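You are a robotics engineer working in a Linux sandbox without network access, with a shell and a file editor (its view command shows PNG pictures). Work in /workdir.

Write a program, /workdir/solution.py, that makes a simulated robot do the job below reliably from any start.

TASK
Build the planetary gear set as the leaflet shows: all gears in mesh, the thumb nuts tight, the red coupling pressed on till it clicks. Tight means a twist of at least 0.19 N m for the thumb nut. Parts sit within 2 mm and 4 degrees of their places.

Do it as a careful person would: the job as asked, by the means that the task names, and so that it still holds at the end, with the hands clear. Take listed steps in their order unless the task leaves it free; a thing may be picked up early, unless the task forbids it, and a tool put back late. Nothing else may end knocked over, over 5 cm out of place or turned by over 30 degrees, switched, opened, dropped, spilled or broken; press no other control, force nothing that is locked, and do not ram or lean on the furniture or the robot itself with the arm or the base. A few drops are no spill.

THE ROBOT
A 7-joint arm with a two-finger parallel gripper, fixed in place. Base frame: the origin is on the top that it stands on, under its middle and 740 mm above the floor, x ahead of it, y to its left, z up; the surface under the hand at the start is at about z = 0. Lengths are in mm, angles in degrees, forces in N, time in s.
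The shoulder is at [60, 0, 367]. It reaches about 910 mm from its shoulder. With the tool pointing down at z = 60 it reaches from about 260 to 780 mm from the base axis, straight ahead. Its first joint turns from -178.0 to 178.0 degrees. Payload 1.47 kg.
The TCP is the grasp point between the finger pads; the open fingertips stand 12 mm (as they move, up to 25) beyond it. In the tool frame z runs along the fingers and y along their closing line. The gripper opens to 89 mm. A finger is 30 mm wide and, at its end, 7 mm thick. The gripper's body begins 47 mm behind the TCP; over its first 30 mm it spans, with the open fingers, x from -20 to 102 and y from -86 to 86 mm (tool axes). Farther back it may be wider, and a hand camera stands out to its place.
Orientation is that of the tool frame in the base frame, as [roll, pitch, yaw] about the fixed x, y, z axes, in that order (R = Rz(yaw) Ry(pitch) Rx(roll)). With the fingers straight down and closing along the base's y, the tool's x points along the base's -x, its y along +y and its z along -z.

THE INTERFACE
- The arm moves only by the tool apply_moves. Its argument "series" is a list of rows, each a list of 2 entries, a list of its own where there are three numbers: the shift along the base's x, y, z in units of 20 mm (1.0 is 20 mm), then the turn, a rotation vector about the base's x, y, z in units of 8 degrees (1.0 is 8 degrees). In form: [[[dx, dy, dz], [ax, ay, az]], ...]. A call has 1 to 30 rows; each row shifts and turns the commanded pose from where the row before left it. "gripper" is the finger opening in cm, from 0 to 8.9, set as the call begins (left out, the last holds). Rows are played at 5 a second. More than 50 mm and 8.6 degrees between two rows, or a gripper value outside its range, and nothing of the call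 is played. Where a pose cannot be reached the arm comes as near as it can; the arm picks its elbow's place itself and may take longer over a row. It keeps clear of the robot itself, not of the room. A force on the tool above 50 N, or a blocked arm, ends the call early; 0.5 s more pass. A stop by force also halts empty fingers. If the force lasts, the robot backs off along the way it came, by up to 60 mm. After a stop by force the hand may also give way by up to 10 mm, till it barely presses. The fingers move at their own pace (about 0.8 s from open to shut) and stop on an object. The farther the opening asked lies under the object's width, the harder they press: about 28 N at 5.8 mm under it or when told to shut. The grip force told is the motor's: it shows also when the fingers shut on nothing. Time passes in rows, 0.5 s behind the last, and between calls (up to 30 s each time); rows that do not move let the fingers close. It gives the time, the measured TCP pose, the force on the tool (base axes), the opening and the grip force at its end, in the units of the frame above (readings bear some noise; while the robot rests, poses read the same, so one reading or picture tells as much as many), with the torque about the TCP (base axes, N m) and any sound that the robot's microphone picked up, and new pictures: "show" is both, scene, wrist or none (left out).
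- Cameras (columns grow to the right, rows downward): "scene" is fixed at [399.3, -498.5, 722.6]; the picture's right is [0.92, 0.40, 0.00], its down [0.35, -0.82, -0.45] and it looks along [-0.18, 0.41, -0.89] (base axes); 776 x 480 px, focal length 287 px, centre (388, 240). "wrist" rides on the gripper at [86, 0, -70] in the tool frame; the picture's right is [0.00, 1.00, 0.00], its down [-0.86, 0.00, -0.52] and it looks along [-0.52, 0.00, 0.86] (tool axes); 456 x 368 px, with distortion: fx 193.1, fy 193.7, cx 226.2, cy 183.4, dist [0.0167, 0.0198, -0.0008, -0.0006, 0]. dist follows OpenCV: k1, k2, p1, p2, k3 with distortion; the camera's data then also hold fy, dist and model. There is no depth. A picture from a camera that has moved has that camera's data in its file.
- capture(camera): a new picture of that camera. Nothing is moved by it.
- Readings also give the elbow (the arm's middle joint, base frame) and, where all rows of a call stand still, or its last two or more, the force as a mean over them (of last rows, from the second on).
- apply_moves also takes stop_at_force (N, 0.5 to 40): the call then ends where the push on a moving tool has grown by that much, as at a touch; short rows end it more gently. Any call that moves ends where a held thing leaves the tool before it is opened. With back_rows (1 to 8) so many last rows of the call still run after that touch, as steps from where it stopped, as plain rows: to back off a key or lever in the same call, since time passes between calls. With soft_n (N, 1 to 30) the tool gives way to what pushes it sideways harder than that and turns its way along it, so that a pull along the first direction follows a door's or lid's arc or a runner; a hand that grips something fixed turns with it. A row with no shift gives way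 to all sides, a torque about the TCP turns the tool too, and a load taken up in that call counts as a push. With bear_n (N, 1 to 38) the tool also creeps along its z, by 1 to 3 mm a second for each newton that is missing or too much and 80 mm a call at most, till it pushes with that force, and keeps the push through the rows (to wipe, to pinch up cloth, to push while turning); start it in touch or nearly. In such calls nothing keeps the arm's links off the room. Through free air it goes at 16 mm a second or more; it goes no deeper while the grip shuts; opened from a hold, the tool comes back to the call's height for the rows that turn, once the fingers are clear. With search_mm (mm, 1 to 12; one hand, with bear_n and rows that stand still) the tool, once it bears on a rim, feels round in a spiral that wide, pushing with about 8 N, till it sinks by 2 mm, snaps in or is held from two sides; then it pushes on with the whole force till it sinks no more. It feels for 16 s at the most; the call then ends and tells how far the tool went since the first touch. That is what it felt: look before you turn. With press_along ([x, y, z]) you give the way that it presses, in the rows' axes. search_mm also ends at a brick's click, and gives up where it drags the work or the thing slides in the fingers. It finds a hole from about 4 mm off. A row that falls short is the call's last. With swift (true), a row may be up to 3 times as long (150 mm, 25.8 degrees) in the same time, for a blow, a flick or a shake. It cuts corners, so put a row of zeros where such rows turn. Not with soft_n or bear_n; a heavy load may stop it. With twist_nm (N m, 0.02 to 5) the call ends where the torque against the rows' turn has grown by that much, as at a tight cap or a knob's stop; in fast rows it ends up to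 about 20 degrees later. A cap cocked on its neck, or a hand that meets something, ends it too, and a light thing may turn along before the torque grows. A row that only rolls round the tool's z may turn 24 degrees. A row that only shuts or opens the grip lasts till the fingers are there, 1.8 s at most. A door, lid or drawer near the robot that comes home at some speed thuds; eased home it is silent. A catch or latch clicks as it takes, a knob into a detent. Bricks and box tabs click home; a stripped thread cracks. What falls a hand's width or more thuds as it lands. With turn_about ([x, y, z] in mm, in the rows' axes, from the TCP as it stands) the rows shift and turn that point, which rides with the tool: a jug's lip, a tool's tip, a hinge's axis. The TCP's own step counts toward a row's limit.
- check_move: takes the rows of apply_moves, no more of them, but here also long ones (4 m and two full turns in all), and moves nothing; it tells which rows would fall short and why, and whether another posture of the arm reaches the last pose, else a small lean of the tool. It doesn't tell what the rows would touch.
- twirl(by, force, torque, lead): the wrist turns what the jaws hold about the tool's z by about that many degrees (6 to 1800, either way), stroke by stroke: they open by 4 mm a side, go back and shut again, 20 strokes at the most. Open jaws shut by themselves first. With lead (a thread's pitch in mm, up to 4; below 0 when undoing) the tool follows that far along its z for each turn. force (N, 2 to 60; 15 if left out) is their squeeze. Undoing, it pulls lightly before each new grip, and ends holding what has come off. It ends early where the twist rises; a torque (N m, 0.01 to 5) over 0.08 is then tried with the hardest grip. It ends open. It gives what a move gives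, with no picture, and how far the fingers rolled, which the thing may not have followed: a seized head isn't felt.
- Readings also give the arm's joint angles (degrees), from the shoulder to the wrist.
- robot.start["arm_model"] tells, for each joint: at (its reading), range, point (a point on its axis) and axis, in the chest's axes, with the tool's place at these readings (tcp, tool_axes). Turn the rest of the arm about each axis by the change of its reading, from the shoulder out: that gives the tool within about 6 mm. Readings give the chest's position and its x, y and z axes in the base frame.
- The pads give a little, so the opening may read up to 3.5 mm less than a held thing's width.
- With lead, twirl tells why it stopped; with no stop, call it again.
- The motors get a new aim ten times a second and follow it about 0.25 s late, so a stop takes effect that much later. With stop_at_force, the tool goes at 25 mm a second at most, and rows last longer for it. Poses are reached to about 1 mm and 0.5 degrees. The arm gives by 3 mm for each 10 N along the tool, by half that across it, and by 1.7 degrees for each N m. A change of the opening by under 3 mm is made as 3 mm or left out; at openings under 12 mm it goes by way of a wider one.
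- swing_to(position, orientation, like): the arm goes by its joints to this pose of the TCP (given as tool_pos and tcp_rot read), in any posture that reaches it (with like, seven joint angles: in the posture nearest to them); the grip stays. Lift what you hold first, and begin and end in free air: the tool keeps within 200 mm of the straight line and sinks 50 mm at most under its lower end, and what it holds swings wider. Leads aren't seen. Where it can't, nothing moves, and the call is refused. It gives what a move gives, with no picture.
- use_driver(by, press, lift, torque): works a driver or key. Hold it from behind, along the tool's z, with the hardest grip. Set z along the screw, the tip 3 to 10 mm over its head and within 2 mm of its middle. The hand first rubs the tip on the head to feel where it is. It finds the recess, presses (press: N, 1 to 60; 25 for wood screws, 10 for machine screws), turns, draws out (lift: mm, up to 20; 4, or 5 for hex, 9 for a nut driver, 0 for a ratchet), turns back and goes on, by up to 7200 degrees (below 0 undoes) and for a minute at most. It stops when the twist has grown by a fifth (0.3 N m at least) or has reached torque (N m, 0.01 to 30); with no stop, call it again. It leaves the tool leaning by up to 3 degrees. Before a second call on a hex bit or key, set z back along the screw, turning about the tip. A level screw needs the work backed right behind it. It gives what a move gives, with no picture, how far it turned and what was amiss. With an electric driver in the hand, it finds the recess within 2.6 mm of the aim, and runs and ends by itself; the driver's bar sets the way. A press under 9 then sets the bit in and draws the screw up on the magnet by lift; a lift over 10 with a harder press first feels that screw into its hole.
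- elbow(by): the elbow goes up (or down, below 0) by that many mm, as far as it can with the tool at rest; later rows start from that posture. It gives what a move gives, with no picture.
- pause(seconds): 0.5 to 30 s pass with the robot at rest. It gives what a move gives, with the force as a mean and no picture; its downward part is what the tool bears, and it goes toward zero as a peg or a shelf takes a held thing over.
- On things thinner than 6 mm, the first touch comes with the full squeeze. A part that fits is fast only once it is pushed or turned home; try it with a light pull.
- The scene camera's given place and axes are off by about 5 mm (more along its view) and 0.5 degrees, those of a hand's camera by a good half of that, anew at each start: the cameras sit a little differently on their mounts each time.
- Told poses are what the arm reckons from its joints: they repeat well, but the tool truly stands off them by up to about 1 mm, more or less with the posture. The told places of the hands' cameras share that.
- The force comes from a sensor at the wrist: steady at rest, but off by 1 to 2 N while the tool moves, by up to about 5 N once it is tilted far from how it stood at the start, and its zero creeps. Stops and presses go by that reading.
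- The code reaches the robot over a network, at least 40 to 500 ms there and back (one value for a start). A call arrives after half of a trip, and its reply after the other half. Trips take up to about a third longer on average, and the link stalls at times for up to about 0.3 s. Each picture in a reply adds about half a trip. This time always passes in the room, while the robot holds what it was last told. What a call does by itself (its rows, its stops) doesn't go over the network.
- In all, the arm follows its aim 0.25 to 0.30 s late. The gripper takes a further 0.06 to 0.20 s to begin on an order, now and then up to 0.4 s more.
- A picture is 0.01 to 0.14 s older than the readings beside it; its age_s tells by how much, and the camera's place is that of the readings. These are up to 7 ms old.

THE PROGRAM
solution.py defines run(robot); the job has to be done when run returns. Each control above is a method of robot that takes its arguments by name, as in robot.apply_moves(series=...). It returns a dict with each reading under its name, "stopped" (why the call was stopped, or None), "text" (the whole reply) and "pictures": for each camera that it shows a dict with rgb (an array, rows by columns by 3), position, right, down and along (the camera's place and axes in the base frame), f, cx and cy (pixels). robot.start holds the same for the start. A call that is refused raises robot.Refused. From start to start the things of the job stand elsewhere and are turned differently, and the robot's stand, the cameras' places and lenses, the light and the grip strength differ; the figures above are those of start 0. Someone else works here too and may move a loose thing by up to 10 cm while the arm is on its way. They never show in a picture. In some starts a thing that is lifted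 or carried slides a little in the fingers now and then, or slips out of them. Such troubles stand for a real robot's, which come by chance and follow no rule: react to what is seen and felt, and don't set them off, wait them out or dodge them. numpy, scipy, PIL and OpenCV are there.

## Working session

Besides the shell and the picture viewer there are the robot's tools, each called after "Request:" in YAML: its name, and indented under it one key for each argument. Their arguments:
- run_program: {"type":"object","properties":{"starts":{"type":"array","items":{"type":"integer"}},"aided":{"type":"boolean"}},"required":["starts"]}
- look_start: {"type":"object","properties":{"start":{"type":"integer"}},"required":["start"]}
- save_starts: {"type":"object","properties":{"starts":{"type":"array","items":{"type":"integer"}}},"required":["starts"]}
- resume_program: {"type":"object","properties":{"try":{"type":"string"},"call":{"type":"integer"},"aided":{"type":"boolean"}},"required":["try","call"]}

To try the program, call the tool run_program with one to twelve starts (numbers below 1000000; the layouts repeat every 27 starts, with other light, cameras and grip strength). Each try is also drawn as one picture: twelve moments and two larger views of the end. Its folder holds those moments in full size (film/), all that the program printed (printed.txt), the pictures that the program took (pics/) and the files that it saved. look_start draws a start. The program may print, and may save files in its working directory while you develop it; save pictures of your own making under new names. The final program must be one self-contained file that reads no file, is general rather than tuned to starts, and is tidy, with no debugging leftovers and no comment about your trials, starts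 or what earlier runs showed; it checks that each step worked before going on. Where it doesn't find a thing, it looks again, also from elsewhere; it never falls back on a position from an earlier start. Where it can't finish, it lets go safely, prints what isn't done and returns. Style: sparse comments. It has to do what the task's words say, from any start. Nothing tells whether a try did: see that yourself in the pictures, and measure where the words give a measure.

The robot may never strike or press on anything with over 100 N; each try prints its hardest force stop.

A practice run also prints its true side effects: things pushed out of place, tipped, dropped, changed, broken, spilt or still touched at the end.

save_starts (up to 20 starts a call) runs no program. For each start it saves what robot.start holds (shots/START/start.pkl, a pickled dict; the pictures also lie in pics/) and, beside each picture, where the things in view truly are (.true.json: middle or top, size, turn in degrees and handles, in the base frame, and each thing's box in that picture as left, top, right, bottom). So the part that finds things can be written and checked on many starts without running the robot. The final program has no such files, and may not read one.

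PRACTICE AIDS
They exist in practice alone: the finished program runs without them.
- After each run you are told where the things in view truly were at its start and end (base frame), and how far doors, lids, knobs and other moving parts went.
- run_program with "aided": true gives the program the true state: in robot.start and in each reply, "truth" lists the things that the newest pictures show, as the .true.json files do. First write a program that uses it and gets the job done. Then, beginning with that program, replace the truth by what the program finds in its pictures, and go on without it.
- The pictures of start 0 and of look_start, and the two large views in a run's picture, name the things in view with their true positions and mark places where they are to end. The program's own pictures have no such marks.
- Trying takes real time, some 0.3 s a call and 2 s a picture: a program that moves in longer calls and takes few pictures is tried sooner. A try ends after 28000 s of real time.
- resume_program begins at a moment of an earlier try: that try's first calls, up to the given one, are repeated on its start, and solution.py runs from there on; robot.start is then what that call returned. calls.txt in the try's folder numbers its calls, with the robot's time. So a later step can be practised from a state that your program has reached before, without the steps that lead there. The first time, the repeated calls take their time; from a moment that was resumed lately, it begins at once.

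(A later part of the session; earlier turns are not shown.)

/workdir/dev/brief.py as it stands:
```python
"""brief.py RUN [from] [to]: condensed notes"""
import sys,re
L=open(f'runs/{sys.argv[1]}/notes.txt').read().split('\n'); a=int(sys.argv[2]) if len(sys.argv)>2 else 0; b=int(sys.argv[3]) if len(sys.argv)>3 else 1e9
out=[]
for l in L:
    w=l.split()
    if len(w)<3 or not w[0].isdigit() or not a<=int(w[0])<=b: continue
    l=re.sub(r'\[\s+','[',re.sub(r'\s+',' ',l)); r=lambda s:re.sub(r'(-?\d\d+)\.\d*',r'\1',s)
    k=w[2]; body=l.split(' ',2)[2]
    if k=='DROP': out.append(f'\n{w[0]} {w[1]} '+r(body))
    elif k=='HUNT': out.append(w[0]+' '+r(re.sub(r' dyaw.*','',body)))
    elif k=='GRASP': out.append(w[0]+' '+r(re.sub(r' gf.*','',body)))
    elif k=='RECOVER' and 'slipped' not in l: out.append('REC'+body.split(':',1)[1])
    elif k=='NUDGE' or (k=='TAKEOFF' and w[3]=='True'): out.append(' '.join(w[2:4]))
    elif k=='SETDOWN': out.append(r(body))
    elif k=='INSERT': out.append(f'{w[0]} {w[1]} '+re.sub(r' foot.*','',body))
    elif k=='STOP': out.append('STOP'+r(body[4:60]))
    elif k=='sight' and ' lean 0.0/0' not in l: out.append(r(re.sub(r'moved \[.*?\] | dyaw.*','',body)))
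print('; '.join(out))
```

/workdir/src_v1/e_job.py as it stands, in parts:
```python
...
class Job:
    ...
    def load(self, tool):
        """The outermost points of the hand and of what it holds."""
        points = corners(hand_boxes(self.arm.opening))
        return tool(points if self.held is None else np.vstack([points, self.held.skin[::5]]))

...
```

```bash
cd /workdir && python3 dev/brief.py 020_start74 | head -150
```

```text
35 GRASP ring [672 5.85 0. ] tilt 0.0 cost -6.45 op 14; 45 t102 INSERT ring 0 True; 57 GRASP bush [319 28 0. ] tilt 0.0 cost 20 op 23; 64 t131 INSERT bush 0 True; 75 GRASP pin [504 164 0. ] tilt 0.0 cost -7.14 op 12; 84 t174 INSERT pin 0 True; 95 GRASP pin [377 -85 0. ] tilt 0.0 cost -5.94 op 12; 107 t220 INSERT pin 1 True; sight pin 0.38 edge 0.13 err[22 3.9 16 ] lean 0.0/97; 130 HUNT pin 5 0.5 [130 8.49 8.66] err[0.5 -1.5 -0.3] lean 100/97; NUDGE False; REC the pin cannot be reached; 164 HUNT pin 4 0.44 [130 8.38 8.4 ] err[0.8 -1.6 -0.6] lean 99/97; NUDGE False; REC the pin cannot be reached; 198 HUNT pin 4 0.48 [130 8.42 8.68] err[0.9 -1.6 -0.3] lean 99/97; NUDGE False; REC the pin cannot be reached; 232 HUNT pin 4 0.48 [130 8.37 8.87] err[0.9 -1.6 -0.1] lean 99/97; 247 HUNT pin 5 0.31 [307 -98 28] err[177 -108 19] lean 36/97; 262 HUNT pin 5 0.37 [495 40 32] err[-25 -16 3. ] lean 24/0; REC the fingers missed the pin; 306 HUNT pin 5 0.37 [495 45 29 ] err[-25 -11 -0.4] lean 38/0; 318 HUNT pin 4 0.48 [130 8.47 8.89] err[0.8 -1.5 -0.1] lean 99/97; sight pin 0.29 edge 0.04 err[-76 -164 16 ] lean 0.0/97; REC the pin is not where it was seen; 358 HUNT pin 3 0.29 [-52 -177 31] err[-182 -187 22] lean 149/97; 370 HUNT pin 4 0.47 [131 8.56 8.44] err[1.4 -1.4 -0.6] lean 100/97; 385 HUNT pin 5 0.35 [496 45 29] err[-25 -11 -0.1] lean 38/0; 405 HUNT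 pin 5 0.3 [438 -21 12 ] err[-50 -28 -17] lean 104/0; REC the pin is not where it was seen; 442 HUNT pin 5 0.3 [307 -97 28] err[177 -107 19] lean 34/97; 457 HUNT pin 5 0.37 [495 45 29] err[-25 -11 -0.3] lean 38/0; 473 HUNT pin 5 0.38 [495 46 30] err[-25 -11 0.1] lean 40/0; 485 HUNT pin 4 0.47 [131 8.5 9.47] err[1.1 -1.5 0.5] lean 100/97; 497 HUNT pin 3 0.29 [-59 -174 27] err[-189 -185 18] lean 149/97; 509 HUNT pin 4 0.48 [130 8.55 7.85] err[0.8 -1.4 -1.1] lean 99/97; 524 HUNT pin 5 0.32 [499 40 42 ] err[-21 -16 12] lean 155/0; 557 HUNT pin 3 0.28 [-52 -176 31] err[-182 -186 22] lean 149/97; 569 HUNT pin 4 0.49 [130 8.56 8.08] err[0.9 -1.4 -0.9] lean 100/97; 584 HUNT pin 5 0.37 [495 45 29] err[-25 -11 -0.2] lean 39/0; 600 HUNT pin 5 0.34 [306 -100 27] err[176 -110 18] lean 38/97; 615 HUNT pin 5 0.31 [495 40 36] err[-25 -16 6.6] lean 19/0; 627 HUNT pin 4 0.48 [130 8.59 7.94] err[0.9 -1.4 -1.1] lean 98/97; 642 HUNT pin 5 0.26 [313 -48 38] err[-175 -55 8.7] lean 170/0; 657 HUNT pin 5 0.34 [495 41 35] err[-25 -15 5.6] lean 21/0; REC no pin was found; 696 HUNT pin 5 0.3 [335 -55 16] err[-153 -62 -13] lean 90/0; 711 HUNT pin 5 0.34 [495 41 33] err[-25 -15 3.8] lean 25/0; 727 HUNT pin 5 0.37 [495 45 29] err[-25 -11 -0.2] lean 40/0; 739 HUNT pin 4 0.47 [130 8.53 8.91] err[0.9 -1.5 -0.1] lean 99/97; 751 HUNT pin 3 0.29 [-57 -177 28] err[-187 -187 19] lean 149/97; 764 HUNT pin 4 0.47 [131 8.7 8.32] err[2. -1.3 -0.7] lean 97/97; 779 HUNT pin 5 0.37 [494 45 30] err[-26 -11 0.1] lean 35/0; 812 HUNT pin 3 0.29 [-54 -175 30] err[-184 -185 21] lean 149/97; 824 HUNT pin 4 0.48 [130 8.39 8.04] err[1. -1.6 -1. ] lean 100/97; 839 HUNT pin 5 0.37 [495 45 30] err[-25 -11 0.3] lean 38/0; 855 HUNT pin 5 0.34 [335 -55 14 ] err[-153 -62 -15] lean 94/0; 870 HUNT pin 5 0.34 [494 45 30] err[-26 -11 0.4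] lean 37/0; 882 HUNT pin 4 0.45 [131 8.46 7.81] err[1. -1.5 -1.2] lean 97/97; 897 HUNT pin 5 0.25 [336 -54 22] err[-152 -61 -7.7] lean 116/0; 913 HUNT pin 5 0.34 [499 40 42] err[-21 -16 12] lean 156/0; REC no pin was found; 952 HUNT pin 5 0.33 [318 -64 14] err[-170 -71 -15] lean 96/0; 967 HUNT pin 5 0.34 [495 41 35] err[-25 -15 5.4] lean 20/0; 983 HUNT pin 5 0.37 [495 45 29] err[-25 -11 -0.1] lean 38/0; 995 HUNT pin 4 0.48 [131 8.47 9.16] err[1.1 -1.5 0.2] lean 100/97; 1007 HUNT pin 3 0.29 [-58 -174 28] err[-188 -184 19] lean 150/97; 1020 HUNT pin 4 0.46 [131 8.65 8.51] err[1.7 -1.3 -0.5] lean 99/97; 1035 HUNT pin 5 0.37 [494 45 29] err[-26 -11 -0.1] lean 35/0; 1068 HUNT pin 3 0.28 [-45 -182 36] err[-175 -192 27] lean 149/97; 1080 HUNT pin 4 0.49 [131 8.56 8.22] err[1.2 -1.4 -0.8] lean 100/97; 1095 HUNT pin 5 0.36 [495 45 29] err[-25 -11 -0.4] lean 38/0; 1111 HUNT pin 5 0.3 [307 -98 28] err[177 -108 19] lean 34/97; 1126 HUNT pin 5 0.34 [499 40 42 ] err[-21 -16 12] lean 155/0; 1138 HUNT pin 4 0.48 [131 8.36 7.98] err[1.5 -1.6 -1. ] lean 97/97; 1153 HUNT pin 5 0.25 [320 -56 35] err[-168 -63 6. ] lean 159/0; 1168 HUNT pin 5 0.34 [494 45 30] err[-26 -11 0.2] lean 36/0; REC no pin was found; 1207 HUNT pin 5 0.33 [318 -64 13] err[-170 -71 -16] lean 96/0; 1222 HUNT pin 5 0.33 [495 41 33] err[-25 -15 3.6] lean 27/0; 1238 HUNT pin 5 0.37 [495 45 29] err[-25 -11 -0.2] lean 41/0; 1250 HUNT pin 4 0.47 [130 8.45 9.07] err[0.9 -1.5 0.1] lean 99/97; 1262 HUNT pin 3 0.28 [-59 -186 28] err[-189 -196 19] lean 149/97; 1275 HUNT pin 4 0.46 [131 8.61 7.81] err[1.4 -1.4 -1.2] lean 97/97; 1290 HUNT pin 5 0.37 [495 45 29] err[-25 -11 -0.6] lean 37/0; 1323 HUNT pin 3 0.27 [-39 -182 39] err[-169 -192 30] lean 149/97; 1335 HUNT pin 4 0.46 [130 8.5 8.05] err[0.9 -1.5 -0.9] lean 99/97; 1350 HUNT pin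 5 0.36 [495 45 29] err[-25 -11 -0.6] lean 39/0; 1366 HUNT pin 5 0.33 [335 -55 15] err[-153 -62 -14] lean 95/0; 1381 HUNT pin 5 0.35 [495 41 33] err[-25 -15 3.2] lean 24/0; 1395 HUNT pin 4 0.46 [130 8.79 7.83] err[0.4 -1.2 -1.2] lean 99/97; 1407 HUNT pin 4 0.46 [131 8.55 8.38] err[1.1 -1.5 -0.6] lean 99/97; 1422 HUNT pin 5 0.33 [496 41 33] err[-24 -16 3.1] lean 27/0; REC no pin was found; 1461 HUNT pin 5 0.28 [320 -49 37] err[-168 -56 7.7] lean 167/0; 1476 HUNT pin 5 0.34 [496 41 32] err[-24 -15 2.9] lean 28/0; 1492 HUNT pin 5 0.37 [495 45 29] err[-25 -11 -0.4] lean 38/0; 1504 HUNT pin 4 0.48 [130 8.35 8.84] err[0.7 -1.7 -0.2] lean 99/97; 1516 HUNT pin 3 0.29 [-53 -177 30] err[-183 -187 22 ] lean 149/97; 1529 HUNT pin 4 0.46 [130 8.88 7.78] err[0. -1.1 -1.2] lean 99/97; 1544 HUNT pin 5 0.34 [495 41 33 ] err[-25 -15 3.8] lean 25/0; 1577 HUNT pin 3 0.28 [-50 -180 33 ] err[-180 -190 24 ] lean 149/97; 1589 HUNT pin 4 0.46 [131 8.5 8.05] err[1.2 -1.5 -1. ] lean 100/97; 1604 HUNT pin 5 0.36 [495 45 29] err[-25 -11 -0.1] lean 39/0; 1620 HUNT pin 5 0.34 [306 -100 28] err[176 -110 19] lean 38/97; 1635 HUNT pin 5 0.34 [495 41 33] err[-25 -15 3.5] lean 27/0; 1647 HUNT pin 4 0.47 [131 8.67 8.57] err[1.2 -1.3 -0.4] lean 99/97; 1662 HUNT pin 5 0.29 [307 -101 28] err[177 -111 19] lean 35/97; 1677 HUNT pin 5 0.33 [494 46 30 ] err[-26 -11 0.2] lean 37/0; REC no pin was found; 1716 HUNT pin 5 0.32 [306 -98 27] err[176 -108 18] lean 35/97; 1731 HUNT pin 5 0.36 [495 46 29] err[-25 -10 -0.3] lean 39/0; 1747 HUNT pin 5 0.36 [495 46 30] err[-25 -10 0.4] lean 39/0; 1759 HUNT pin 4 0.48 [130 8.27 8.42] err[0.5 -1.7 -0.6] lean 100/97; 1771 HUNT pin 3 0.29 [-50 -177 33 ] err[-180 -187 24] lean 149/97; 1784 HUNT pin 4 0.48 [130 8.52 8.55] err[0.9 -1.5 -0.5] lean 100/97; 1799 HUNT pin 5 0.33 [494 45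 29] err[-26 -11 -0.2] lean 42/0; 1834 HUNT pin 4 0.16 [-55 -188 30] err[-185 -198 21] lean 151/97; 1846 HUNT pin 4 0.47 [131 8.44 7.91] err[1.1 -1.6 -1.1] lean 99/97; 1861 HUNT pin 5 0.35 [495 45 29] err[-25 -11 -0.2] lean 38/0; 1877 HUNT pin 5 0.29 [320 -48 37] err[-168 -55 7.9] lean 166/0; 1892 HUNT pin 5 0.35 [495 41 32] err[-25 -15 2.8] lean 26/0; 1904 HUNT pin 4 0.44 [131 8.55 8.12] err[1.1 -1.5 -0.9] lean 98/97; 1919 HUNT pin 5 0.26 [310 -56 35] err[-178 -63 5.3] lean 156/0; 1934 HUNT pin 5 0.33 [494 46 30] err[-26 -11 0.4] lean 37/0; REC no pin was found
```

```bash
cd /workdir && cat > dev/moves.py <<'E'
"""when things moved, by the truth in a run's log"""
import pickle,sys,numpy as np
l=pickle.load(open(f'runs/{sys.argv[1]}/log.pkl','rb')); hi=int(sys.argv[2]) if len(sys.argv)>2 else 9999
seen={}
for i,(m,k,d) in enumerate(l[:hi]):
    for t in d.get('truth') or []:
        c=np.array(t['centre']); S=seen.setdefault(t['name'],[])
        if not any(np.linalg.norm(c-o)<4 for o in S):
            if i and (len(sys.argv)<4 or sys.argv[3] in t['name']): print(i,d['clock'],t['name'],c,t.get('tilt'),'tool',d['tool_pos'],d['opening'])
            S.append(c)
E
python3 dev/moves.py 020_start74 135; sed -n '/^107/,/^131/p' runs/020_start74/notes.txt | cut -c1-220; python3 - <<'E'
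import pickle
l=pickle.load(open('/workdir/runs/020_start74/log.pkl','rb'))
for i in range(107,122):
    m,k,d=l[i]
    print(i,m,{a:(b if a!='series' else len(b)) for a,b in k.items()},d.get('clock'),d.get('tool_pos'),d.get('tcp_rot'),d.get('wrist_force'),d.get('stopped'),d.get('heard'))
E
```

```text
2 4.7 leaflet [ 432. -283.  133.] 0 tool [458.4, 36.9, 330.2] 88.8
36 89.4 ring gear [671.   6.  51.] 1 tool [663.0, -49.8, 70.6] 14.8
37 93.0 ring gear [489.  41.  81.] 0 tool [489.3, -15.0, 99.2] 14.8
40 97.2 ring gear [491.  41.  39.] 1 tool [491.7, -15.0, 57.4] 14.8
45 102.2 ring gear [491.  42.  32.] 0 tool [491.4, -14.9, 50.9] 15.2
58 120.4 bronze bush [320.  28.  53.] 0 tool [308.3, 27.3, 78.4] 23.6
59 123.1 bronze bush [492.  41.  81.] 1 tool [481.9, 35.9, 107.3] 23.6
62 127.8 bronze bush [491.  42.  26.] 1 tool [480.9, 36.8, 51.7] 23.6
64 131.0 bronze bush [491.  42.  15.] 0 tool [480.4, 37.3, 40.2] 23.6
76 146.2 planet pin [504. 164.  70.] 1 tool [504.1, 164.3, 103.0] 12.0
77 148.6 planet pin [491.   7.  99.] 1 tool [491.0, 7.0, 132.0] 12.0
80 153.4 planet pin [490.   8.  44.] 1 tool [490.0, 8.2, 76.5] 12.0
82 155.8 planet pin [490.   8.  38.] 0 tool [489.6, 8.1, 71.1] 12.0
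83 173.5 planet pin [488.   9.  30.] 3 tool [487.5, 9.3, 61.3] 11.6
96 189.4 planet pin [377. -86.  70.] 1 tool [377.0, -86.0, 103.4] 12.0
97 192.2 planet pin [522.  58.  99.] 1 tool [521.5, 57.9, 132.4] 12.0
100 196.9 planet pin [521.  57.  43.] 1 tool [521.2, 57.4, 76.4] 12.0
105 201.8 planet pin [521.  58.  38.] 0 tool [521.0, 57.9, 71.0] 12.0
106 219.6 planet pin [520.  57.  30.] 2 tool [519.7, 57.6, 61.6] 11.6
113 234.1 planet pin [131.  10.   9.] 95 tool [189.4, 11.6, 91.6] 25.6
113 234.1 sun gear [190.  30.  14.] 104 tool [189.4, 11.6, 91.6] 25.6
113 234.1 grease tub [ 100. -330.   33.] 0 tool [189.4, 11.6, 91.6] 25.6
107 t220 INSERT pin 1 True foot [1.58 0.87 3.36] q [ 20.  29. -11. 130.  14.  21.  -0.]
111 t226  match ring 0.73 err[-0.2 -0.3  0.1] lean 0.0/0 dyaw 0.6
111 t226 track True [490.81  40.71   0.12] -182.33
111 t226  match pin 0.51 err[-0.3 -0.6  0.1] lean 0.0/0
111 t226 ==== fit pin 2
114 t235  feel left -0.41 side [0.96 0.37] F [ 2.6 -0.8 -0.6] False
115 t236 sight pin 0.38 edge 0.13 moved [-5.1  -3.49  0.  ] err[22.2  3.9 16. ] lean 0.0/97
130 t250 HUNT pin 5 0.5 [130.45   8.49   8.66] err[ 0.5 -1.5 -0.3] lean 100.1/97
130 t250 TAKEOFF False ['ring', 'bush', 'pin', 'pin']
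130 t250 NUDGE False
130 t250 RECOVER <run_path>.Trouble: the pin cannot be reached
132 t264 ==== fit pin 2
164 t328 HUNT pin 4 0.44 [130.76   8.38   8.4 ] err[ 0.8 -1.6 -0.6] lean 99.1/97
164 t328 survey 10 pin 1.39 [154.  16.  12.] 99; planet 1.67 [291. 123.   0.] 0; nut 1.62 [606. 138.   0.] 0; nut 1.57 [ 436. -107.    0.] 0; cover 1.57 [846.  52.   0.] 0; planet 1.54 [405. 221.   0.] 0; nut 1.53 [244. 
164 t328 TAKEOFF False ['ring', 'bush', 'pin', 'pin']
164 t328 NUDGE False
164 t328 RECOVER <run_path>.Trouble: the pin cannot be reached
166 t341 ==== fit pin 2
198 t406 HUNT pin 4 0.48 [130.9    8.42   8.68] err[ 0.9 -1.6 -0.3] lean 99.8/97
198 t406 survey 10 pin 1.43 [154.  16.  13.] 100; planet 1.67 [291. 123.   0.] 0; nut 1.63 [606. 138.   0.] 0; nut 1.58 [ 436. -106.    0.] 0; cover 1.57 [846.  52.   0.] 0; nut 1.55 [243. 181.   0.] 0; planet 1.54 [405.
198 t406 TAKEOFF False ['ring', 'bush', 'pin', 'pin']
198 t406 NUDGE False
198 t406 RECOVER <run_path>.Trouble: the pin cannot be reached
200 t419 ==== fit pin 2
232 t485 HUNT pin 4 0.48 [130.91   8.37   8.87] err[ 0.9 -1.6 -0.1] lean 99.9/97
232 t485 survey 9 planet 1.67 [291. 123.   0.] 0; nut 1.62 [606. 138.   0.] 0; nut 1.57 [ 436. -106.    0.] 0; cover 1.56 [846.  52.   0.] 0; nut 1.56 [244. 181.   0.] 0; planet 1.53 [405. 221.   0.] 0; coupling 1.52 [65
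247 t513 HUNT pin 5 0.31 [307.02 -98.44  28.05] err[ 177.  -108.4   19.1] lean 36.6/97
262 t546  match ring 0.76 err[ 0.1 -0.5  0.4] lean 0.0/0 dyaw 0.6
262 t546 track True [491.12  40.53   0.45] -182.35
262 t546 HUNT pin 5 0.37 [495.23  40.74  32.97] err[-25.8 -16.3   3. ] lean 24.3/0
264 t563   call swing_to {} [477.9  39.2 329.7] | None | []
268 t571  feel left 0.42 side [ 0.73 -0.79] F [ 2.  -0.3  0.3] False
269 t572 RECOVER <run_path>.Trouble: the fingers missed the pin
271 t574 ==== fit pin 2
306 t647  match ring 0.76 err[ 0.1 -0.4  0.1] lean 0.0/0 dyaw 0.6
306 t647 track True [491.07  40.55   0.12] -182.38
306 t647 HUNT pin 5 0.37 [495.1   45.49  29.6 ] err[-25.9 -11.5  -0.4] lean 38.4/0
318 t672 HUNT pin 4 0.48 [130.79   8.47   8.89] err[ 0.8 -1.5 -0.1] lean 99.9/97
318 t672 survey 10 planet 1.66 [291. 123.   0.] 0; nut 1.62 [606. 138.   0.] 0; nut 1.59 [ 436. -106.    0.] 0; planet 1.57 [405. 221.   0.] 0; cover 1.57 [846.  52.   0.] 0; nut 1.55 [243. 181.   0.] 0; coupling 1.52 [6
320 t684   call swing_to {} [478.3  39.2 329.6] | None | []
323 t692 sight pin 0.29 edge 0.04 moved [ 6.49 -0.14  0.  ] err[ -76.7 -164.8   16. ] lean 0.0/97
323 t692 RECOVER <run_path>.Trouble: the pin is not where it was seen
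325 t695 ==== fit pin 2
327 t701   call swing_to {} [477.9  39.2 329.5] | None | []
358 t771 HUNT pin 3 0.29 [ -52.74 -177.67   31.41] err[-182.7 -187.7   22.4] lean 149.4/97
370 t790 HUNT pin 4 0.47 [131.37   8.56   8.44] err[ 1.4 -1.4 -0.6] lean 100.0/97
385 t818  match ring 0.76 err[ 0.5 -0.3  0.1] lean 0.0/0 dyaw 0.6
385 t818 track True [491.46  40.66   0.14] -182.39
385 t818 HUNT pin 5 0.35 [496.03  45.38  29.91] err[-25.  -11.6  -0.1] lean 38.8/0
385 t818 survey 10 planet 1.65 [291. 123.  -0.] 0; nut 1.62 [606. 138.   0.] 0; cover 1.57 [846.  52.   0.] 0; nut 1.55 [ 436. -106.    0.] 0; nut 1.55 [243. 181.   0.] 0; planet 1.53 [405. 221.   0.] 0; coupling 1.52 [6
387 t835   call swing_to {} [478.3  38.7 329.5] | None | []
390 t840 sight pin 0.5 edge 0.25 moved [-4.18 -4.66  0.  ] err[-143.8  -55.    -5. ] lean 0.0/0
405 t861 HUNT pin 5 0.3 [438.98 -21.12  12.4 ] err[-50.  -28.1 -17.6] lean 104.9/0
405 t861 RECOVER <run_path>.Trouble: the pin is not where it was seen
407 t872 ==== fit pin 2
442 t946 HUNT pin 5 0.3 [307.49 -97.94  28.69] err[ 177.5 -107.9   19.7] lean 34.9/97
457 t977  match ring 0.75 err[ 0.2 -0.4  0.2] lean 0.0/0 dyaw 0.6
457 t977 track True [491.2   40.63   0.17] -182.37
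457 t977 HUNT pin 5 0.37 [495.1   45.49  29.68] err[-25.9 -11.5  -0.3] lean 38.0/0
473 t1010  match ring 0.75 err[ 0.2 -0.3  0.3] lean 0.0/0 dyaw 0.6
473 t1010 track True [491.19  40.69   0.33] -182.38
473 t1010 HUNT pin 5 0.38 [495.3   46.01  30.11] err[-25.7 -11.    0.1] lean 40.0/0
485 t1035 HUNT pin 4 0.47 [131.11   8.5    9.47] err[ 1.1 -1.5  0.5] lean 100.1/97
497 t1067 HUNT pin 3 0.29 [ -59.72 -174.99   27.08] err[-189.7 -185.    18.1] lean 149.5/97
497 t1067 survey 9 planet 1.66 [291. 123.   0.] 0; nut 1.62 [606. 138.   0.] 0; cover 1.57 [846.  52.  -0.] 0; nut 1.55 [ 436. -106.    0.] 0; nut 1.55 [243. 181.   0.] 0; coupling 1.52 [650. 192.   0.] 0; planet 1.52 [4
509 t1084 HUNT pin 4 0.48 [130.82   8.55   7.85] err[ 0.8 -1.4 -1.1] lean 99.9/97
524 t1114  match ring 0.76 err[ 0.4 -0.3  0.2] lean 0.0/0 dyaw 0.6
524 t1114 track True [491.4   40.69   0.21] -182.36
524 t1114 HUNT pin 5 0.32 [499.99  40.4   42.4 ] err[-21.  -16.6  12.4] lean 155.7/0
526 t1130   call swing_to {} [478.4  39.3 329.9] | None | []
557 t1199 HUNT pin 3 0.28 [ -52.35 -176.17   31.81] err[-182.3 -186.2   22.8] lean 149.4/97
569 t1215 HUNT pin 4 0.49 [130.9    8.56   8.08] err[ 0.9 -1.4 -0.9] lean 100.0/97
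584 t1243  match ring 0.76 err[ 0.5 -0.4  0.2] lean 0.0/0 dyaw 0.6
584 t1243 track True [491.48  40.64   0.2 ] -182.39
584 t1243 HUNT pin 5 0.37 [495.62  45.95  29.82] err[-25.4 -11.1  -0.2] lean 39.7/0
600 t1276 HUNT pin 5 0.34 [ 306.14 -100.36   27.44] err[ 176.1 -110.4   18.4] lean 38.0/97
615 t1310  match ring 0.75 err[ 0.2 -0.4  0.1] lean 0.0/0 dyaw 0.6
615 t1310 track True [491.25  40.57   0.13] -182.37
615 t1310 HUNT pin 5 0.31 [495.98  40.22  36.63] err[-25.  -16.8   6.6] lean 19.0/0
615 t1310 survey 9 planet 1.66 [291. 123.   0.] 0; nut 1.60 [606. 138.   0.] 0; cover 1.58 [846.  52.   0.] 0; nut 1.58 [243. 181.   0.] 0; planet 1.54 [405. 221.   0.] 0; nut 1.54 [ 436. -106.    0.] 0; coupling 1.51 [6
627 t1336 HUNT pin 4 0.48 [130.95   8.59   7.94] err[ 0.9 -1.4 -1.1] lean 98.1/97
642 t1365 HUNT pin 5 0.26 [313.77 -48.2   38.69] err[-175.2  -55.2    8.7] lean 170.9/0
657 t1395  match ring 0.75 err[ 0.1 -0.3  0.1] lean 0.0/0 dyaw 0.6
657 t1395 track True [491.08  40.72   0.14] -182.37
657 t1395 HUNT pin 5 0.34 [495.31  41.59  35.59] err[-25.7 -15.4   5.6] lean 21.4/0
657 t1395 RECOVER <run_path>.Trouble: no pin was found
659 t1408 ==== fit pin 2
661 t1414   call swing_to {} [478.   39.2 330. ] | None | []
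696 t1488 HUNT pin 5 0.3 [335.93 -55.45  16.18] err[-153.1  -62.5  -13.8] lean 90.1/0
711 t1520  match ring 0.76 err[ 0.1 -0.4  0.3] lean 0.0/0 dyaw 0.5
711 t1520 track True [491.1   40.62   0.26] -182.34
711 t1520 HUNT pin 5 0.34 [495.57  41.72  33.77] err[-25.4 -15.3   3.8] lean 25.3/0
727 t1554  match ring 0.76 err[ 0.2 -0.5  0.2] lean 0.0/0 dyaw 0.6
727 t1554 track True [491.18  40.5    0.16] -182.37
727 t1554 HUNT pin 5 0.37 [495.4   45.74  29.78] err[-25.6 -11.3  -0.2] lean 40.3/0
739 t1578 HUNT pin 4 0.47 [130.91   8.53   8.91] err[ 0.9 -1.5 -0.1] lean 99.8/97
751 t1610 HUNT pin 3 0.29 [ -57.73 -177.84   28.73] err[-187.7 -187.8   19.7] lean 149.6/97
751 t1610 survey 9 planet 1.65 [291. 123.   0.] 0; nut 1.62 [606. 138.   0.] 0; nut 1.56 [ 436. -106.    0.] 0; cover 1.56 [846.  52.   0.] 0; nut 1.53 [244. 181.   0.] 0; planet 1.51 [405. 221.   0.] 0; coupling 1.50 [6
764 t1627 HUNT pin 4 0.47 [131.97   8.7    8.32] err[ 2.  -1.3 -0.7] lean 97.4/97
779 t1656  match ring 0.76 err[ 0.5 -0.2  0.1] lean 0.0/0 dyaw 0.6
779 t1656 track True [491.49  40.75   0.09] -182.39
779 t1656 HUNT pin 5 0.37 [494.86  45.38  30.11] err[-26.1 -11.6   0.1] lean 35.1/0
781 t1673   call swing_to {} [477.9  39.6 329.4] | None | []
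812 t1739 HUNT pin 3 0.29 [ -54.3  -175.64   30.36] err[-184.3 -185.6   21.4] lean 149.5/97
824 t1755 HUNT pin 4 0.48 [130.95   8.39   8.04] err[ 1.  -1.6 -1. ] lean 100.0/97
839 t1784  match ring 0.76 err[ 0.4 -0.3  0.2] lean 0.0/0 dyaw 0.6
839 t1784 track True [491.45  40.66   0.18] -182.4
839 t1784 HUNT pin 5 0.37 [495.9   45.58  30.32] err[-25.1 -11.4   0.3] lean 38.7/0
855 t1818 HUNT pin 5 0.34 [335.83 -55.82  14.4 ] err[-153.2  -62.8  -15.6] lean 94.9/0
870 t1850  match ring 0.75 err[ 0.3 -0.3  0.2] lean 0.0/0 dyaw 0.6
870 t1850 track True [491.28  40.69   0.17] -182.35
870 t1850 HUNT pin 5 0.34 [494.42  45.84  30.36] err[-26.6 -11.2   0.4] lean 37.5/0
870 t1850 survey 9 planet 1.66 [291. 123.   0.] 0; nut 1.61 [606. 138.   0.] 0; cover 1.57 [846.  52.   0.] 0; nut 1.56 [243. 181.   0.] 0; nut 1.56 [ 436. -106.    0.] 0; planet 1.55 [404. 221.   0.] 0; planet 1.52 [ 30
882 t1875 HUNT pin 4 0.45 [131.     8.46   7.81] err[ 1.  -1.5 -1.2] lean 97.9/97
897 t1901 HUNT pin 5 0.25 [336.32 -54.94  22.26] err[-152.7  -61.9   -7.7] lean 116.5/0
913 t1935  match ring 0.75 err[ 0.2 -0.4  0. ] lean 0.0/0 dyaw 0.6
913 t1935 track True [491.17  40.61   0.03] -182.33
913 t1935 HUNT pin 5 0.34 [499.69  40.58  42.68] err[-21.3 -16.4  12.7] lean 156.0/0
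913 t1935 RECOVER <run_path>.Trouble: no pin was found
915 t1945 ==== fit pin 2
917 t1952   call swing_to {} [478.   39.8 329.9] | None | []
952 t2023 HUNT pin 5 0.33 [318.57 -64.76  14.12] err[-170.4  -71.8  -15.9] lean 96.2/0
967 t2055  match ring 0.75 err[ 0.  -0.4  0.2] lean 0.0/0 dyaw 0.6
967 t2055 track True [491.03  40.58   0.2 ] -182.32
967 t2055 HUNT pin 5 0.34 [495.69  41.77  35.36] err[-25.3 -15.2   5.4] lean 20.4/0
983 t2089  match ring 0.76 err[ 0.1 -0.4  0.1] lean 0.0/0 dyaw 0.6
983 t2089 track True [491.15  40.61   0.09] -182.35
983 t2089 HUNT pin 5 0.37 [495.51  45.28  29.94] err[-25.5 -11.7  -0.1] lean 38.3/0
995 t2114 HUNT pin 4 0.48 [131.05   8.47   9.16] err[ 1.1 -1.5  0.2] lean 100.0/97
1007 t2146 HUNT pin 3 0.29 [ -58.68 -174.79   28.16] err[-188.7 -184.8   19.2] lean 150.3/97
1007 t2146 survey 9 planet 1.65 [291. 123.   0.] 0; nut 1.62 [606. 138.   0.] 0; cover 1.56 [846.  52.   0.] 0; nut 1.56 [244. 181.   0.] 0; nut 1.56 [ 436. -106.    0.] 0; coupling 1.53 [650. 192.   0.] 0; planet 1.52 [
1020 t2164 HUNT pin 4 0.46 [131.69   8.65   8.51] err[ 1.7 -1.3 -0.5] lean 99.6/97
1035 t2194  match ring 0.75 err[ 0.4 -0.3  0. ] lean 0.0/0 dyaw 0.6
1035 t2194 track True [491.44  40.66   0.  ] -182.37
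1035 t2194 HUNT pin 5 0.37 [494.89  45.28  29.87] err[-26.1 -11.7  -0.1] lean 35.1/0
1037 t2211   call swing_to {} [477.8  39.3 330. ] | None | []
1068 t2280 HUNT pin 3 0.28 [ -45.26 -182.83   36.17] err[-175.3 -192.8   27.2] lean 149.6/97
1080 t2298 HUNT pin 4 0.49 [131.21   8.56   8.22] err[ 1.2 -1.4 -0.8] lean 100.0/97
1095 t2327  match ring 0.76 err[ 0.4 -0.4  0.1] lean 0.0/0 dyaw 0.6
1095 t2327 track True [491.39  40.61   0.1 ] -182.41
1095 t2327 HUNT pin 5 0.36 [495.21  45.6   29.55] err[-25.8 -11.4  -0.4] lean 38.3/0
1111 t2361 HUNT pin 5 0.3 [307.43 -98.07  28.39] err[ 177.4 -108.1   19.4] lean 34.7/97
1126 t2392  match ring 0.75 err[ 0.3 -0.4  0.1] lean 0.0/0 dyaw 0.6
1126 t2392 track True [491.3   40.61   0.09] -182.35
1126 t2392 HUNT pin 5 0.34 [499.93  40.71  42.9 ] err[-21.1 -16.3  12.9] lean 155.8/0
1126 t2392 survey 9 planet 1.65 [291. 123.   0.] 0; nut 1.60 [606. 138.   0.] 0; cover 1.57 [846.  52.   0.] 0; nut 1.57 [243. 181.   0.] 0; nut 1.56 [ 436. -106.    0.] 0; planet 1.56 [405. 221.  -0.] 0; coupling 1.51 [
1138 t2416 HUNT pin 4 0.48 [131.48   8.36   7.98] err[ 1.5 -1.6 -1. ] lean 97.7/97
1153 t2444 HUNT pin 5 0.25 [320.95 -56.55  35.98] err[-168.1  -63.6    6. ] lean 159.2/0
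1168 t2474  match ring 0.76 err[ 0.2 -0.2  0. ] lean 0.0/0 dyaw 0.6
1168 t2474 track True [491.16  40.77   0.03] -182.31
1168 t2474 HUNT pin 5 0.34 [494.6   45.29  30.21] err[-26.4 -11.7   0.2] lean 36.6/0
1168 t2474 RECOVER <run_path>.Trouble: no pin was found
1170 t2483 ==== fit pin 2
1172 t2490   call swing_to {} [478.6  39.9 329.3] | None | []
1207 t2561 HUNT pin 5 0.33 [318.98 -64.21  13.77] err[-170.   -71.2  -16.2] lean 96.4/0
1222 t2593  match ring 0.76 err[ 0.1 -0.5  0.1] lean 0.0/0 dyaw 0.6
1222 t2593 track True [491.1   40.54   0.14] -182.3
1222 t2593 HUNT pin 5 0.33 [495.85  41.46  33.61] err[-25.1 -15.5   3.6] lean 27.6/0
1238 t2627  match ring 0.76 err[ 0.2 -0.4  0.2] lean 0.0/0 dyaw 0.6
1238 t2627 track True [491.16  40.56   0.21] -182.34
1238 t2627 HUNT pin 5 0.37 [495.41  45.99  29.84] err[-25.6 -11.   -0.2] lean 41.0/0
1250 t2651 HUNT pin 4 0.47 [130.88   8.45   9.07] err[ 0.9 -1.5  0.1] lean 99.5/97
1262 t2683 HUNT pin 3 0.28 [ -59.11 -186.4    28.08] err[-189.1 -196.4   19.1] lean 149.5/97
1262 t2683 survey 9 planet 1.65 [291. 123.   0.] 0; nut 1.61 [606. 138.   0.] 0; cover 1.56 [846.  52.   0.] 0; nut 1.55 [243. 181.   0.] 0; nut 1.55 [ 436. -106.    0.] 0; planet 1.52 [ 304. -104.    0.] 0; planet 1.52 
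1275 t2700 HUNT pin 4 0.46 [131.41   8.61   7.81] err[ 1.4 -1.4 -1.2] lean 97.4/97
1290 t2729  match ring 0.75 err[ 0.5 -0.4  0.1] lean 0.0/0 dyaw 0.6
1290 t2729 track True [491.46  40.65   0.06] -182.38
1290 t2729 HUNT pin 5 0.37 [495.28  45.5   29.44] err[-25.7 -11.5  -0.6] lean 37.9/0
1292 t2744   call swing_to {} [478.6  39.7 330.2] | None | []
1323 t2816 HUNT pin 3 0.27 [ -39.04 -182.92   39.79] err[-169.  -192.9   30.8] lean 149.2/97
1335 t2834 HUNT pin 4 0.46 [130.88   8.5    8.05] err[ 0.9 -1.5 -0.9] lean 99.6/97
1350 t2864  match ring 0.77 err[ 0.4 -0.3  0.2] lean 0.0/0 dyaw 0.6
1350 t2864 track True [491.44  40.74   0.19] -182.4
1350 t2864 HUNT pin 5 0.36 [495.32  45.95  29.36] err[-25.7 -11.   -0.6] lean 39.8/0
1366 t2898 HUNT pin 5 0.33 [335.92 -55.53  15.11] err[-153.1  -62.5  -14.9] lean 95.2/0
1381 t2932  match ring 0.76 err[ 0.3 -0.2  0.2] lean 0.0/0 dyaw 0.6
1381 t2932 track True [491.29  40.75   0.18] -182.37
1381 t2932 HUNT pin 5 0.35 [495.45  41.29  33.16] err[-25.5 -15.7   3.2] lean 24.9/0
1381 t2932 survey 9 planet 1.66 [291. 123.   0.] 0; nut 1.61 [606. 138.   0.] 0; nut 1.57 [243. 181.   0.] 0; cover 1.57 [846.  52.   0.] 0; nut 1.56 [ 436. -106.    0.] 0; planet 1.55 [405. 221.   0.] 0; coupling 1.51 [
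1395 t2964 HUNT pin 4 0.46 [130.38   8.79   7.83] err[ 0.4 -1.2 -1.2] lean 99.6/97
1407 t2985 HUNT pin 4 0.46 [131.12   8.55   8.38] err[ 1.1 -1.5 -0.6] lean 99.5/97
1422 t3014  match ring 0.76 err[ 0.3 -0.4  0.1] lean 0.0/0 dyaw 0.6
1422 t3014 track True [491.29  40.56   0.08] -182.33
1422 t3014 HUNT pin 5 0.33 [496.11  41.03  33.11] err[-24.9 -16.    3.1] lean 27.9/0
1422 t3014 RECOVER <run_path>.Trouble: no pin was found
1424 t3026 ==== fit pin 2
1426 t3033   call swing_to {} [477.8  39.5 330.1] | None | []
1461 t3105 HUNT pin 5 0.28 [320.93 -49.08  37.72] err[-168.1  -56.1    7.7] lean 167.7/0
1476 t3137  match ring 0.76 err[ 0.2 -0.4  0.4] lean 0.0/0 dyaw 0.6
1476 t3137 track True [491.19  40.62   0.4 ] -182.36
1476 t3137 HUNT pin 5 0.34 [496.06  41.11  32.94] err[-24.9 -15.9   2.9] lean 28.5/0
1492 t3172  match ring 0.77 err[ 0.1 -0.3  0.2] lean 0.0/0 dyaw 0.6
1492 t3172 track True [491.13  40.71   0.18] -182.41
1492 t3172 HUNT pin 5 0.37 [495.11  45.67  29.61] err[-25.9 -11.3  -0.4] lean 38.5/0
1504 t3196 HUNT pin 4 0.48 [130.73   8.35   8.84] err[ 0.7 -1.7 -0.2] lean 99.9/97
1516 t3228 HUNT pin 3 0.29 [ -53.8  -177.37   30.96] err[-183.8 -187.4   22. ] lean 149.8/97
1516 t3228 survey 9 planet 1.64 [291. 123.   0.] 0; nut 1.61 [606. 138.   0.] 0; cover 1.57 [846.  52.   0.] 0; nut 1.56 [243. 181.   0.] 0; nut 1.55 [ 436. -106.    0.] 0; planet 1.53 [405. 221.  -0.] 0; coupling 1.51 [
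1529 t3252 HUNT pin 4 0.46 [130.05   8.88   7.78] err[ 0.  -1.1 -1.2] lean 99.6/97
1544 t3281  match ring 0.75 err[ 0.5 -0.5  0.3] lean 0.0/0 dyaw 0.6
1544 t3281 track True [491.5   40.5    0.29] -182.36
1544 t3281 HUNT pin 5 0.34 [495.94  41.69  33.8 ] err[-25.1 -15.3   3.8] lean 25.2/0
1546 t3298   call swing_to {} [478.   39.6 329.7] | None | []
1577 t3369 HUNT pin 3 0.28 [ -50.05 -180.18   33.  ] err[-180.  -190.2   24. ] lean 149.9/97
1589 t3386 HUNT pin 4 0.46 [131.16   8.5    8.05] err[ 1.2 -1.5 -1. ] lean 100.1/97
1604 t3416  match ring 0.77 err[ 0.4 -0.2  0.2] lean 0.0/0 dyaw 0.6
1604 t3416 track True [491.44  40.76   0.2 ] -182.41
1604 t3416 HUNT pin 5 0.36 [495.78  45.84  29.94] err[-25.2 -11.2  -0.1] lean 39.2/0
1620 t3450 HUNT pin 5 0.34 [ 306.86 -100.62   28.37] err[ 176.9 -110.6   19.4] lean 38.5/97
1635 t3483  match ring 0.75 err[ 0.3 -0.4  0.1] lean 0.0/0 dyaw 0.6
1635 t3483 track True [491.34  40.57   0.11] -182.39
1635 t3483 HUNT pin 5 0.34 [495.94  41.49  33.45] err[-25.1 -15.5   3.5] lean 27.2/0
1635 t3483 survey 9 planet 1.66 [291. 123.   0.] 0; nut 1.61 [606. 138.   0.] 0; cover 1.57 [846.  52.  -0.] 0; nut 1.57 [243. 181.   0.] 0; nut 1.57 [ 436. -106.    0.] 0; planet 1.55 [405. 221.   0.] 0; coupling 1.51 [
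1647 t3508 HUNT pin 4 0.47 [131.24   8.67   8.57] err[ 1.2 -1.3 -0.4] lean 99.7/97
1662 t3538 HUNT pin 5 0.29 [ 307.3  -101.47   28.88] err[ 177.3 -111.5   19.9] lean 35.1/97
1677 t3570  match ring 0.76 err[ 0.3 -0.3  0.2] lean 0.0/0 dyaw 0.6
1677 t3570 track True [491.25  40.69   0.17] -182.35
1677 t3570 HUNT pin 5 0.33 [494.48  46.01  30.2 ] err[-26.5 -11.    0.2] lean 37.4/0
1677 t3570 RECOVER <run_path>.Trouble: no pin was found
1679 t3583 ==== fit pin 2
1681 t3590   call swing_to {} [477.8  39.  329.7] | None | []
1716 t3659 HUNT pin 5 0.32 [306.26 -98.42  27.82] err[ 176.3 -108.4   18.8] lean 35.9/97
1731 t3691  match ring 0.76 err[ 0.2 -0.3  0.1] lean 0.0/0 dyaw 0.6
1731 t3691 track True [491.23  40.74   0.13] -182.36
1731 t3691 HUNT pin 5 0.36 [495.32  46.05  29.72] err[-25.7 -10.9  -0.3] lean 39.9/0
1747 t3724  match ring 0.76 err[ 0.1 -0.4  0.2] lean 0.0/0 dyaw 0.6
1747 t3724 track True [491.14  40.6    0.23] -182.38
1747 t3724 HUNT pin 5 0.36 [495.36  46.22  30.36] err[-25.6 -10.8   0.4] lean 39.1/0
1759 t3748 HUNT pin 4 0.48 [130.47   8.27   8.42] err[ 0.5 -1.7 -0.6] lean 100.1/97
1771 t3780 HUNT pin 3 0.29 [ -50.21 -177.8    33.1 ] err[-180.2 -187.8   24.1] lean 149.4/97
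1771 t3780 survey 9 planet 1.66 [291. 123.   0.] 0; nut 1.61 [606. 138.   0.] 0; nut 1.56 [244. 181.   0.] 0; cover 1.56 [846.  52.   0.] 0; nut 1.55 [ 436. -106.    0.] 0; planet 1.51 [405. 221.   0.] 0; coupling 1.50 [
1784 t3805 HUNT pin 4 0.48 [130.91   8.52   8.55] err[ 0.9 -1.5 -0.5] lean 100.7/97
1799 t3835  match ring 0.75 err[ 0.4 -0.4  0.4] lean 0.0/0 dyaw 0.6
1799 t3835 track True [491.37  40.6    0.37] -182.38
1799 t3835 HUNT pin 5 0.33 [494.16  45.38  29.77] err[-26.8 -11.6  -0.2] lean 42.7/0
1801 t3852   call swing_to {} [478.1  39.2 329.8] | None | []
1834 t3924 HUNT pin 4 0.16 [ -55.24 -188.4    30.38] err[-185.2 -198.4   21.4] lean 151.2/97
1846 t3943 HUNT pin 4 0.47 [131.08   8.44   7.91] err[ 1.1 -1.6 -1.1] lean 99.5/97
1861 t3972  match ring 0.77 err[ 0.5 -0.3  0.2] lean 0.0/0 dyaw 0.6
1861 t3972 track True [491.46  40.69   0.25] -182.41
1861 t3972 HUNT pin 5 0.35 [495.76  45.47  29.83] err[-25.2 -11.5  -0.2] lean 38.1/0
1877 t4006 HUNT pin 5 0.29 [320.94 -48.93  37.86] err[-168.1  -55.9    7.9] lean 166.7/0
1892 t4039  match ring 0.75 err[ 0.3 -0.3  0.1] lean 0.0/0 dyaw 0.6
1892 t4039 track True [491.34  40.69   0.07] -182.36
1892 t4039 HUNT pin 5 0.35 [495.83  41.65  32.78] err[-25.2 -15.3   2.8] lean 26.9/0
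1892 t4039 survey 9 planet 1.65 [291. 123.   0.] 0; nut 1.59 [606. 138.   0.] 0; cover 1.57 [846.  52.   0.] 0; nut 1.56 [243. 181.   0.] 0; nut 1.55 [ 436. -106.    0.] 0; planet 1.54 [404. 221.   0.] 0; coupling 1.50 [
1904 t4064 HUNT pin 4 0.44 [131.12   8.55   8.12] err[ 1.1 -1.5 -0.9] lean 98.3/97
1919 t4092 HUNT pin 5 0.26 [310.22 -56.83  35.26] err[-178.8  -63.8    5.3] lean 156.1/0
1934 t4123  match ring 0.76 err[ 0.2 -0.3  0.2] lean 0.0/0 dyaw 0.6
1934 t4123 track True [491.2   40.75   0.16] -182.32
1934 t4123 HUNT pin 5 0.33 [494.46  46.04  30.43] err[-26.5 -11.    0.4] lean 37.8/0
1934 t4123 RECOVER <run_path>.Trouble: no pin was found
107 apply_moves {'series': 1} 220.4 [519.2, 57.7, 61.7] [179.6, -1.1, -2.2] [2.7, -1.7, 3.1] None None
108 apply_moves {'series': 1, 'gripper': 1.7600000000000002} 221.8 [518.9, 57.7, 61.5] [179.6, -1.1, -2.2] [0.2, 0.5, 0.3] None None
109 apply_moves {'series': 4} 223.2 [516.3, 57.9, 99.0] [179.4, -0.5, -2.3] [0.4, 0.1, 0.1] None None
110 apply_moves {'series': 4, 'gripper': 7.0} 225.3 [496.8, 48.8, 110.8] [-179.9, -5.0, 6.1] [0.1, 0.2, 0.3] None None
111 apply_moves {'series': 1, 'show': 'wrist'} 226.1 [497.0, 48.9, 110.7] [-179.9, -5.0, 6.1] [0.1, 0.1, 0.4] None None
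112 check_move {'series': 11} None None None None None None
113 apply_moves {'series': 10, 'gripper': 2.6} 234.1 [189.4, 11.6, 91.6] [-179.9, 35.0, -9.6] [2.3, -0.4, -0.5] None None
114 apply_moves {'series': 2, 'stop_at_force': 8} 235.1 [191.3, 12.1, 84.2] [-179.9, 35.0, -9.6] [2.6, -0.8, -0.6] None None
115 apply_moves {'series': 1, 'show': 'wrist'} 235.9 [191.1, 12.0, 84.3] [-179.9, 35.0, -9.6] [2.6, -0.8, -0.5] None None
116 check_move {'series': 6} None None None None None None
117 apply_moves {'series': 6, 'gripper': 8.9} 238.1 [192.7, -22.5, 168.4] [-179.8, 29.9, -38.4] [1.4, -0.2, -1.1] None None
118 apply_moves {'series': 1, 'show': 'wrist'} 238.9 [193.0, -22.5, 168.4] [-179.8, 29.9, -38.3] [1.3, -0.2, -1.0] None None
119 check_move {'series': 3} None None None None None None
120 apply_moves {'series': 3, 'gripper': 8.9} 240.3 [179.9, -11.8, 138.1] [179.7, 30.3, -38.1] [1.8, -0.2, -0.8] None None
121 apply_moves {'series': 1, 'show': 'wrist'} 241.1 [179.8, -11.7, 138.2] [179.7, 30.3, -38.1] [1.7, -0.1, -0.8] None None
```

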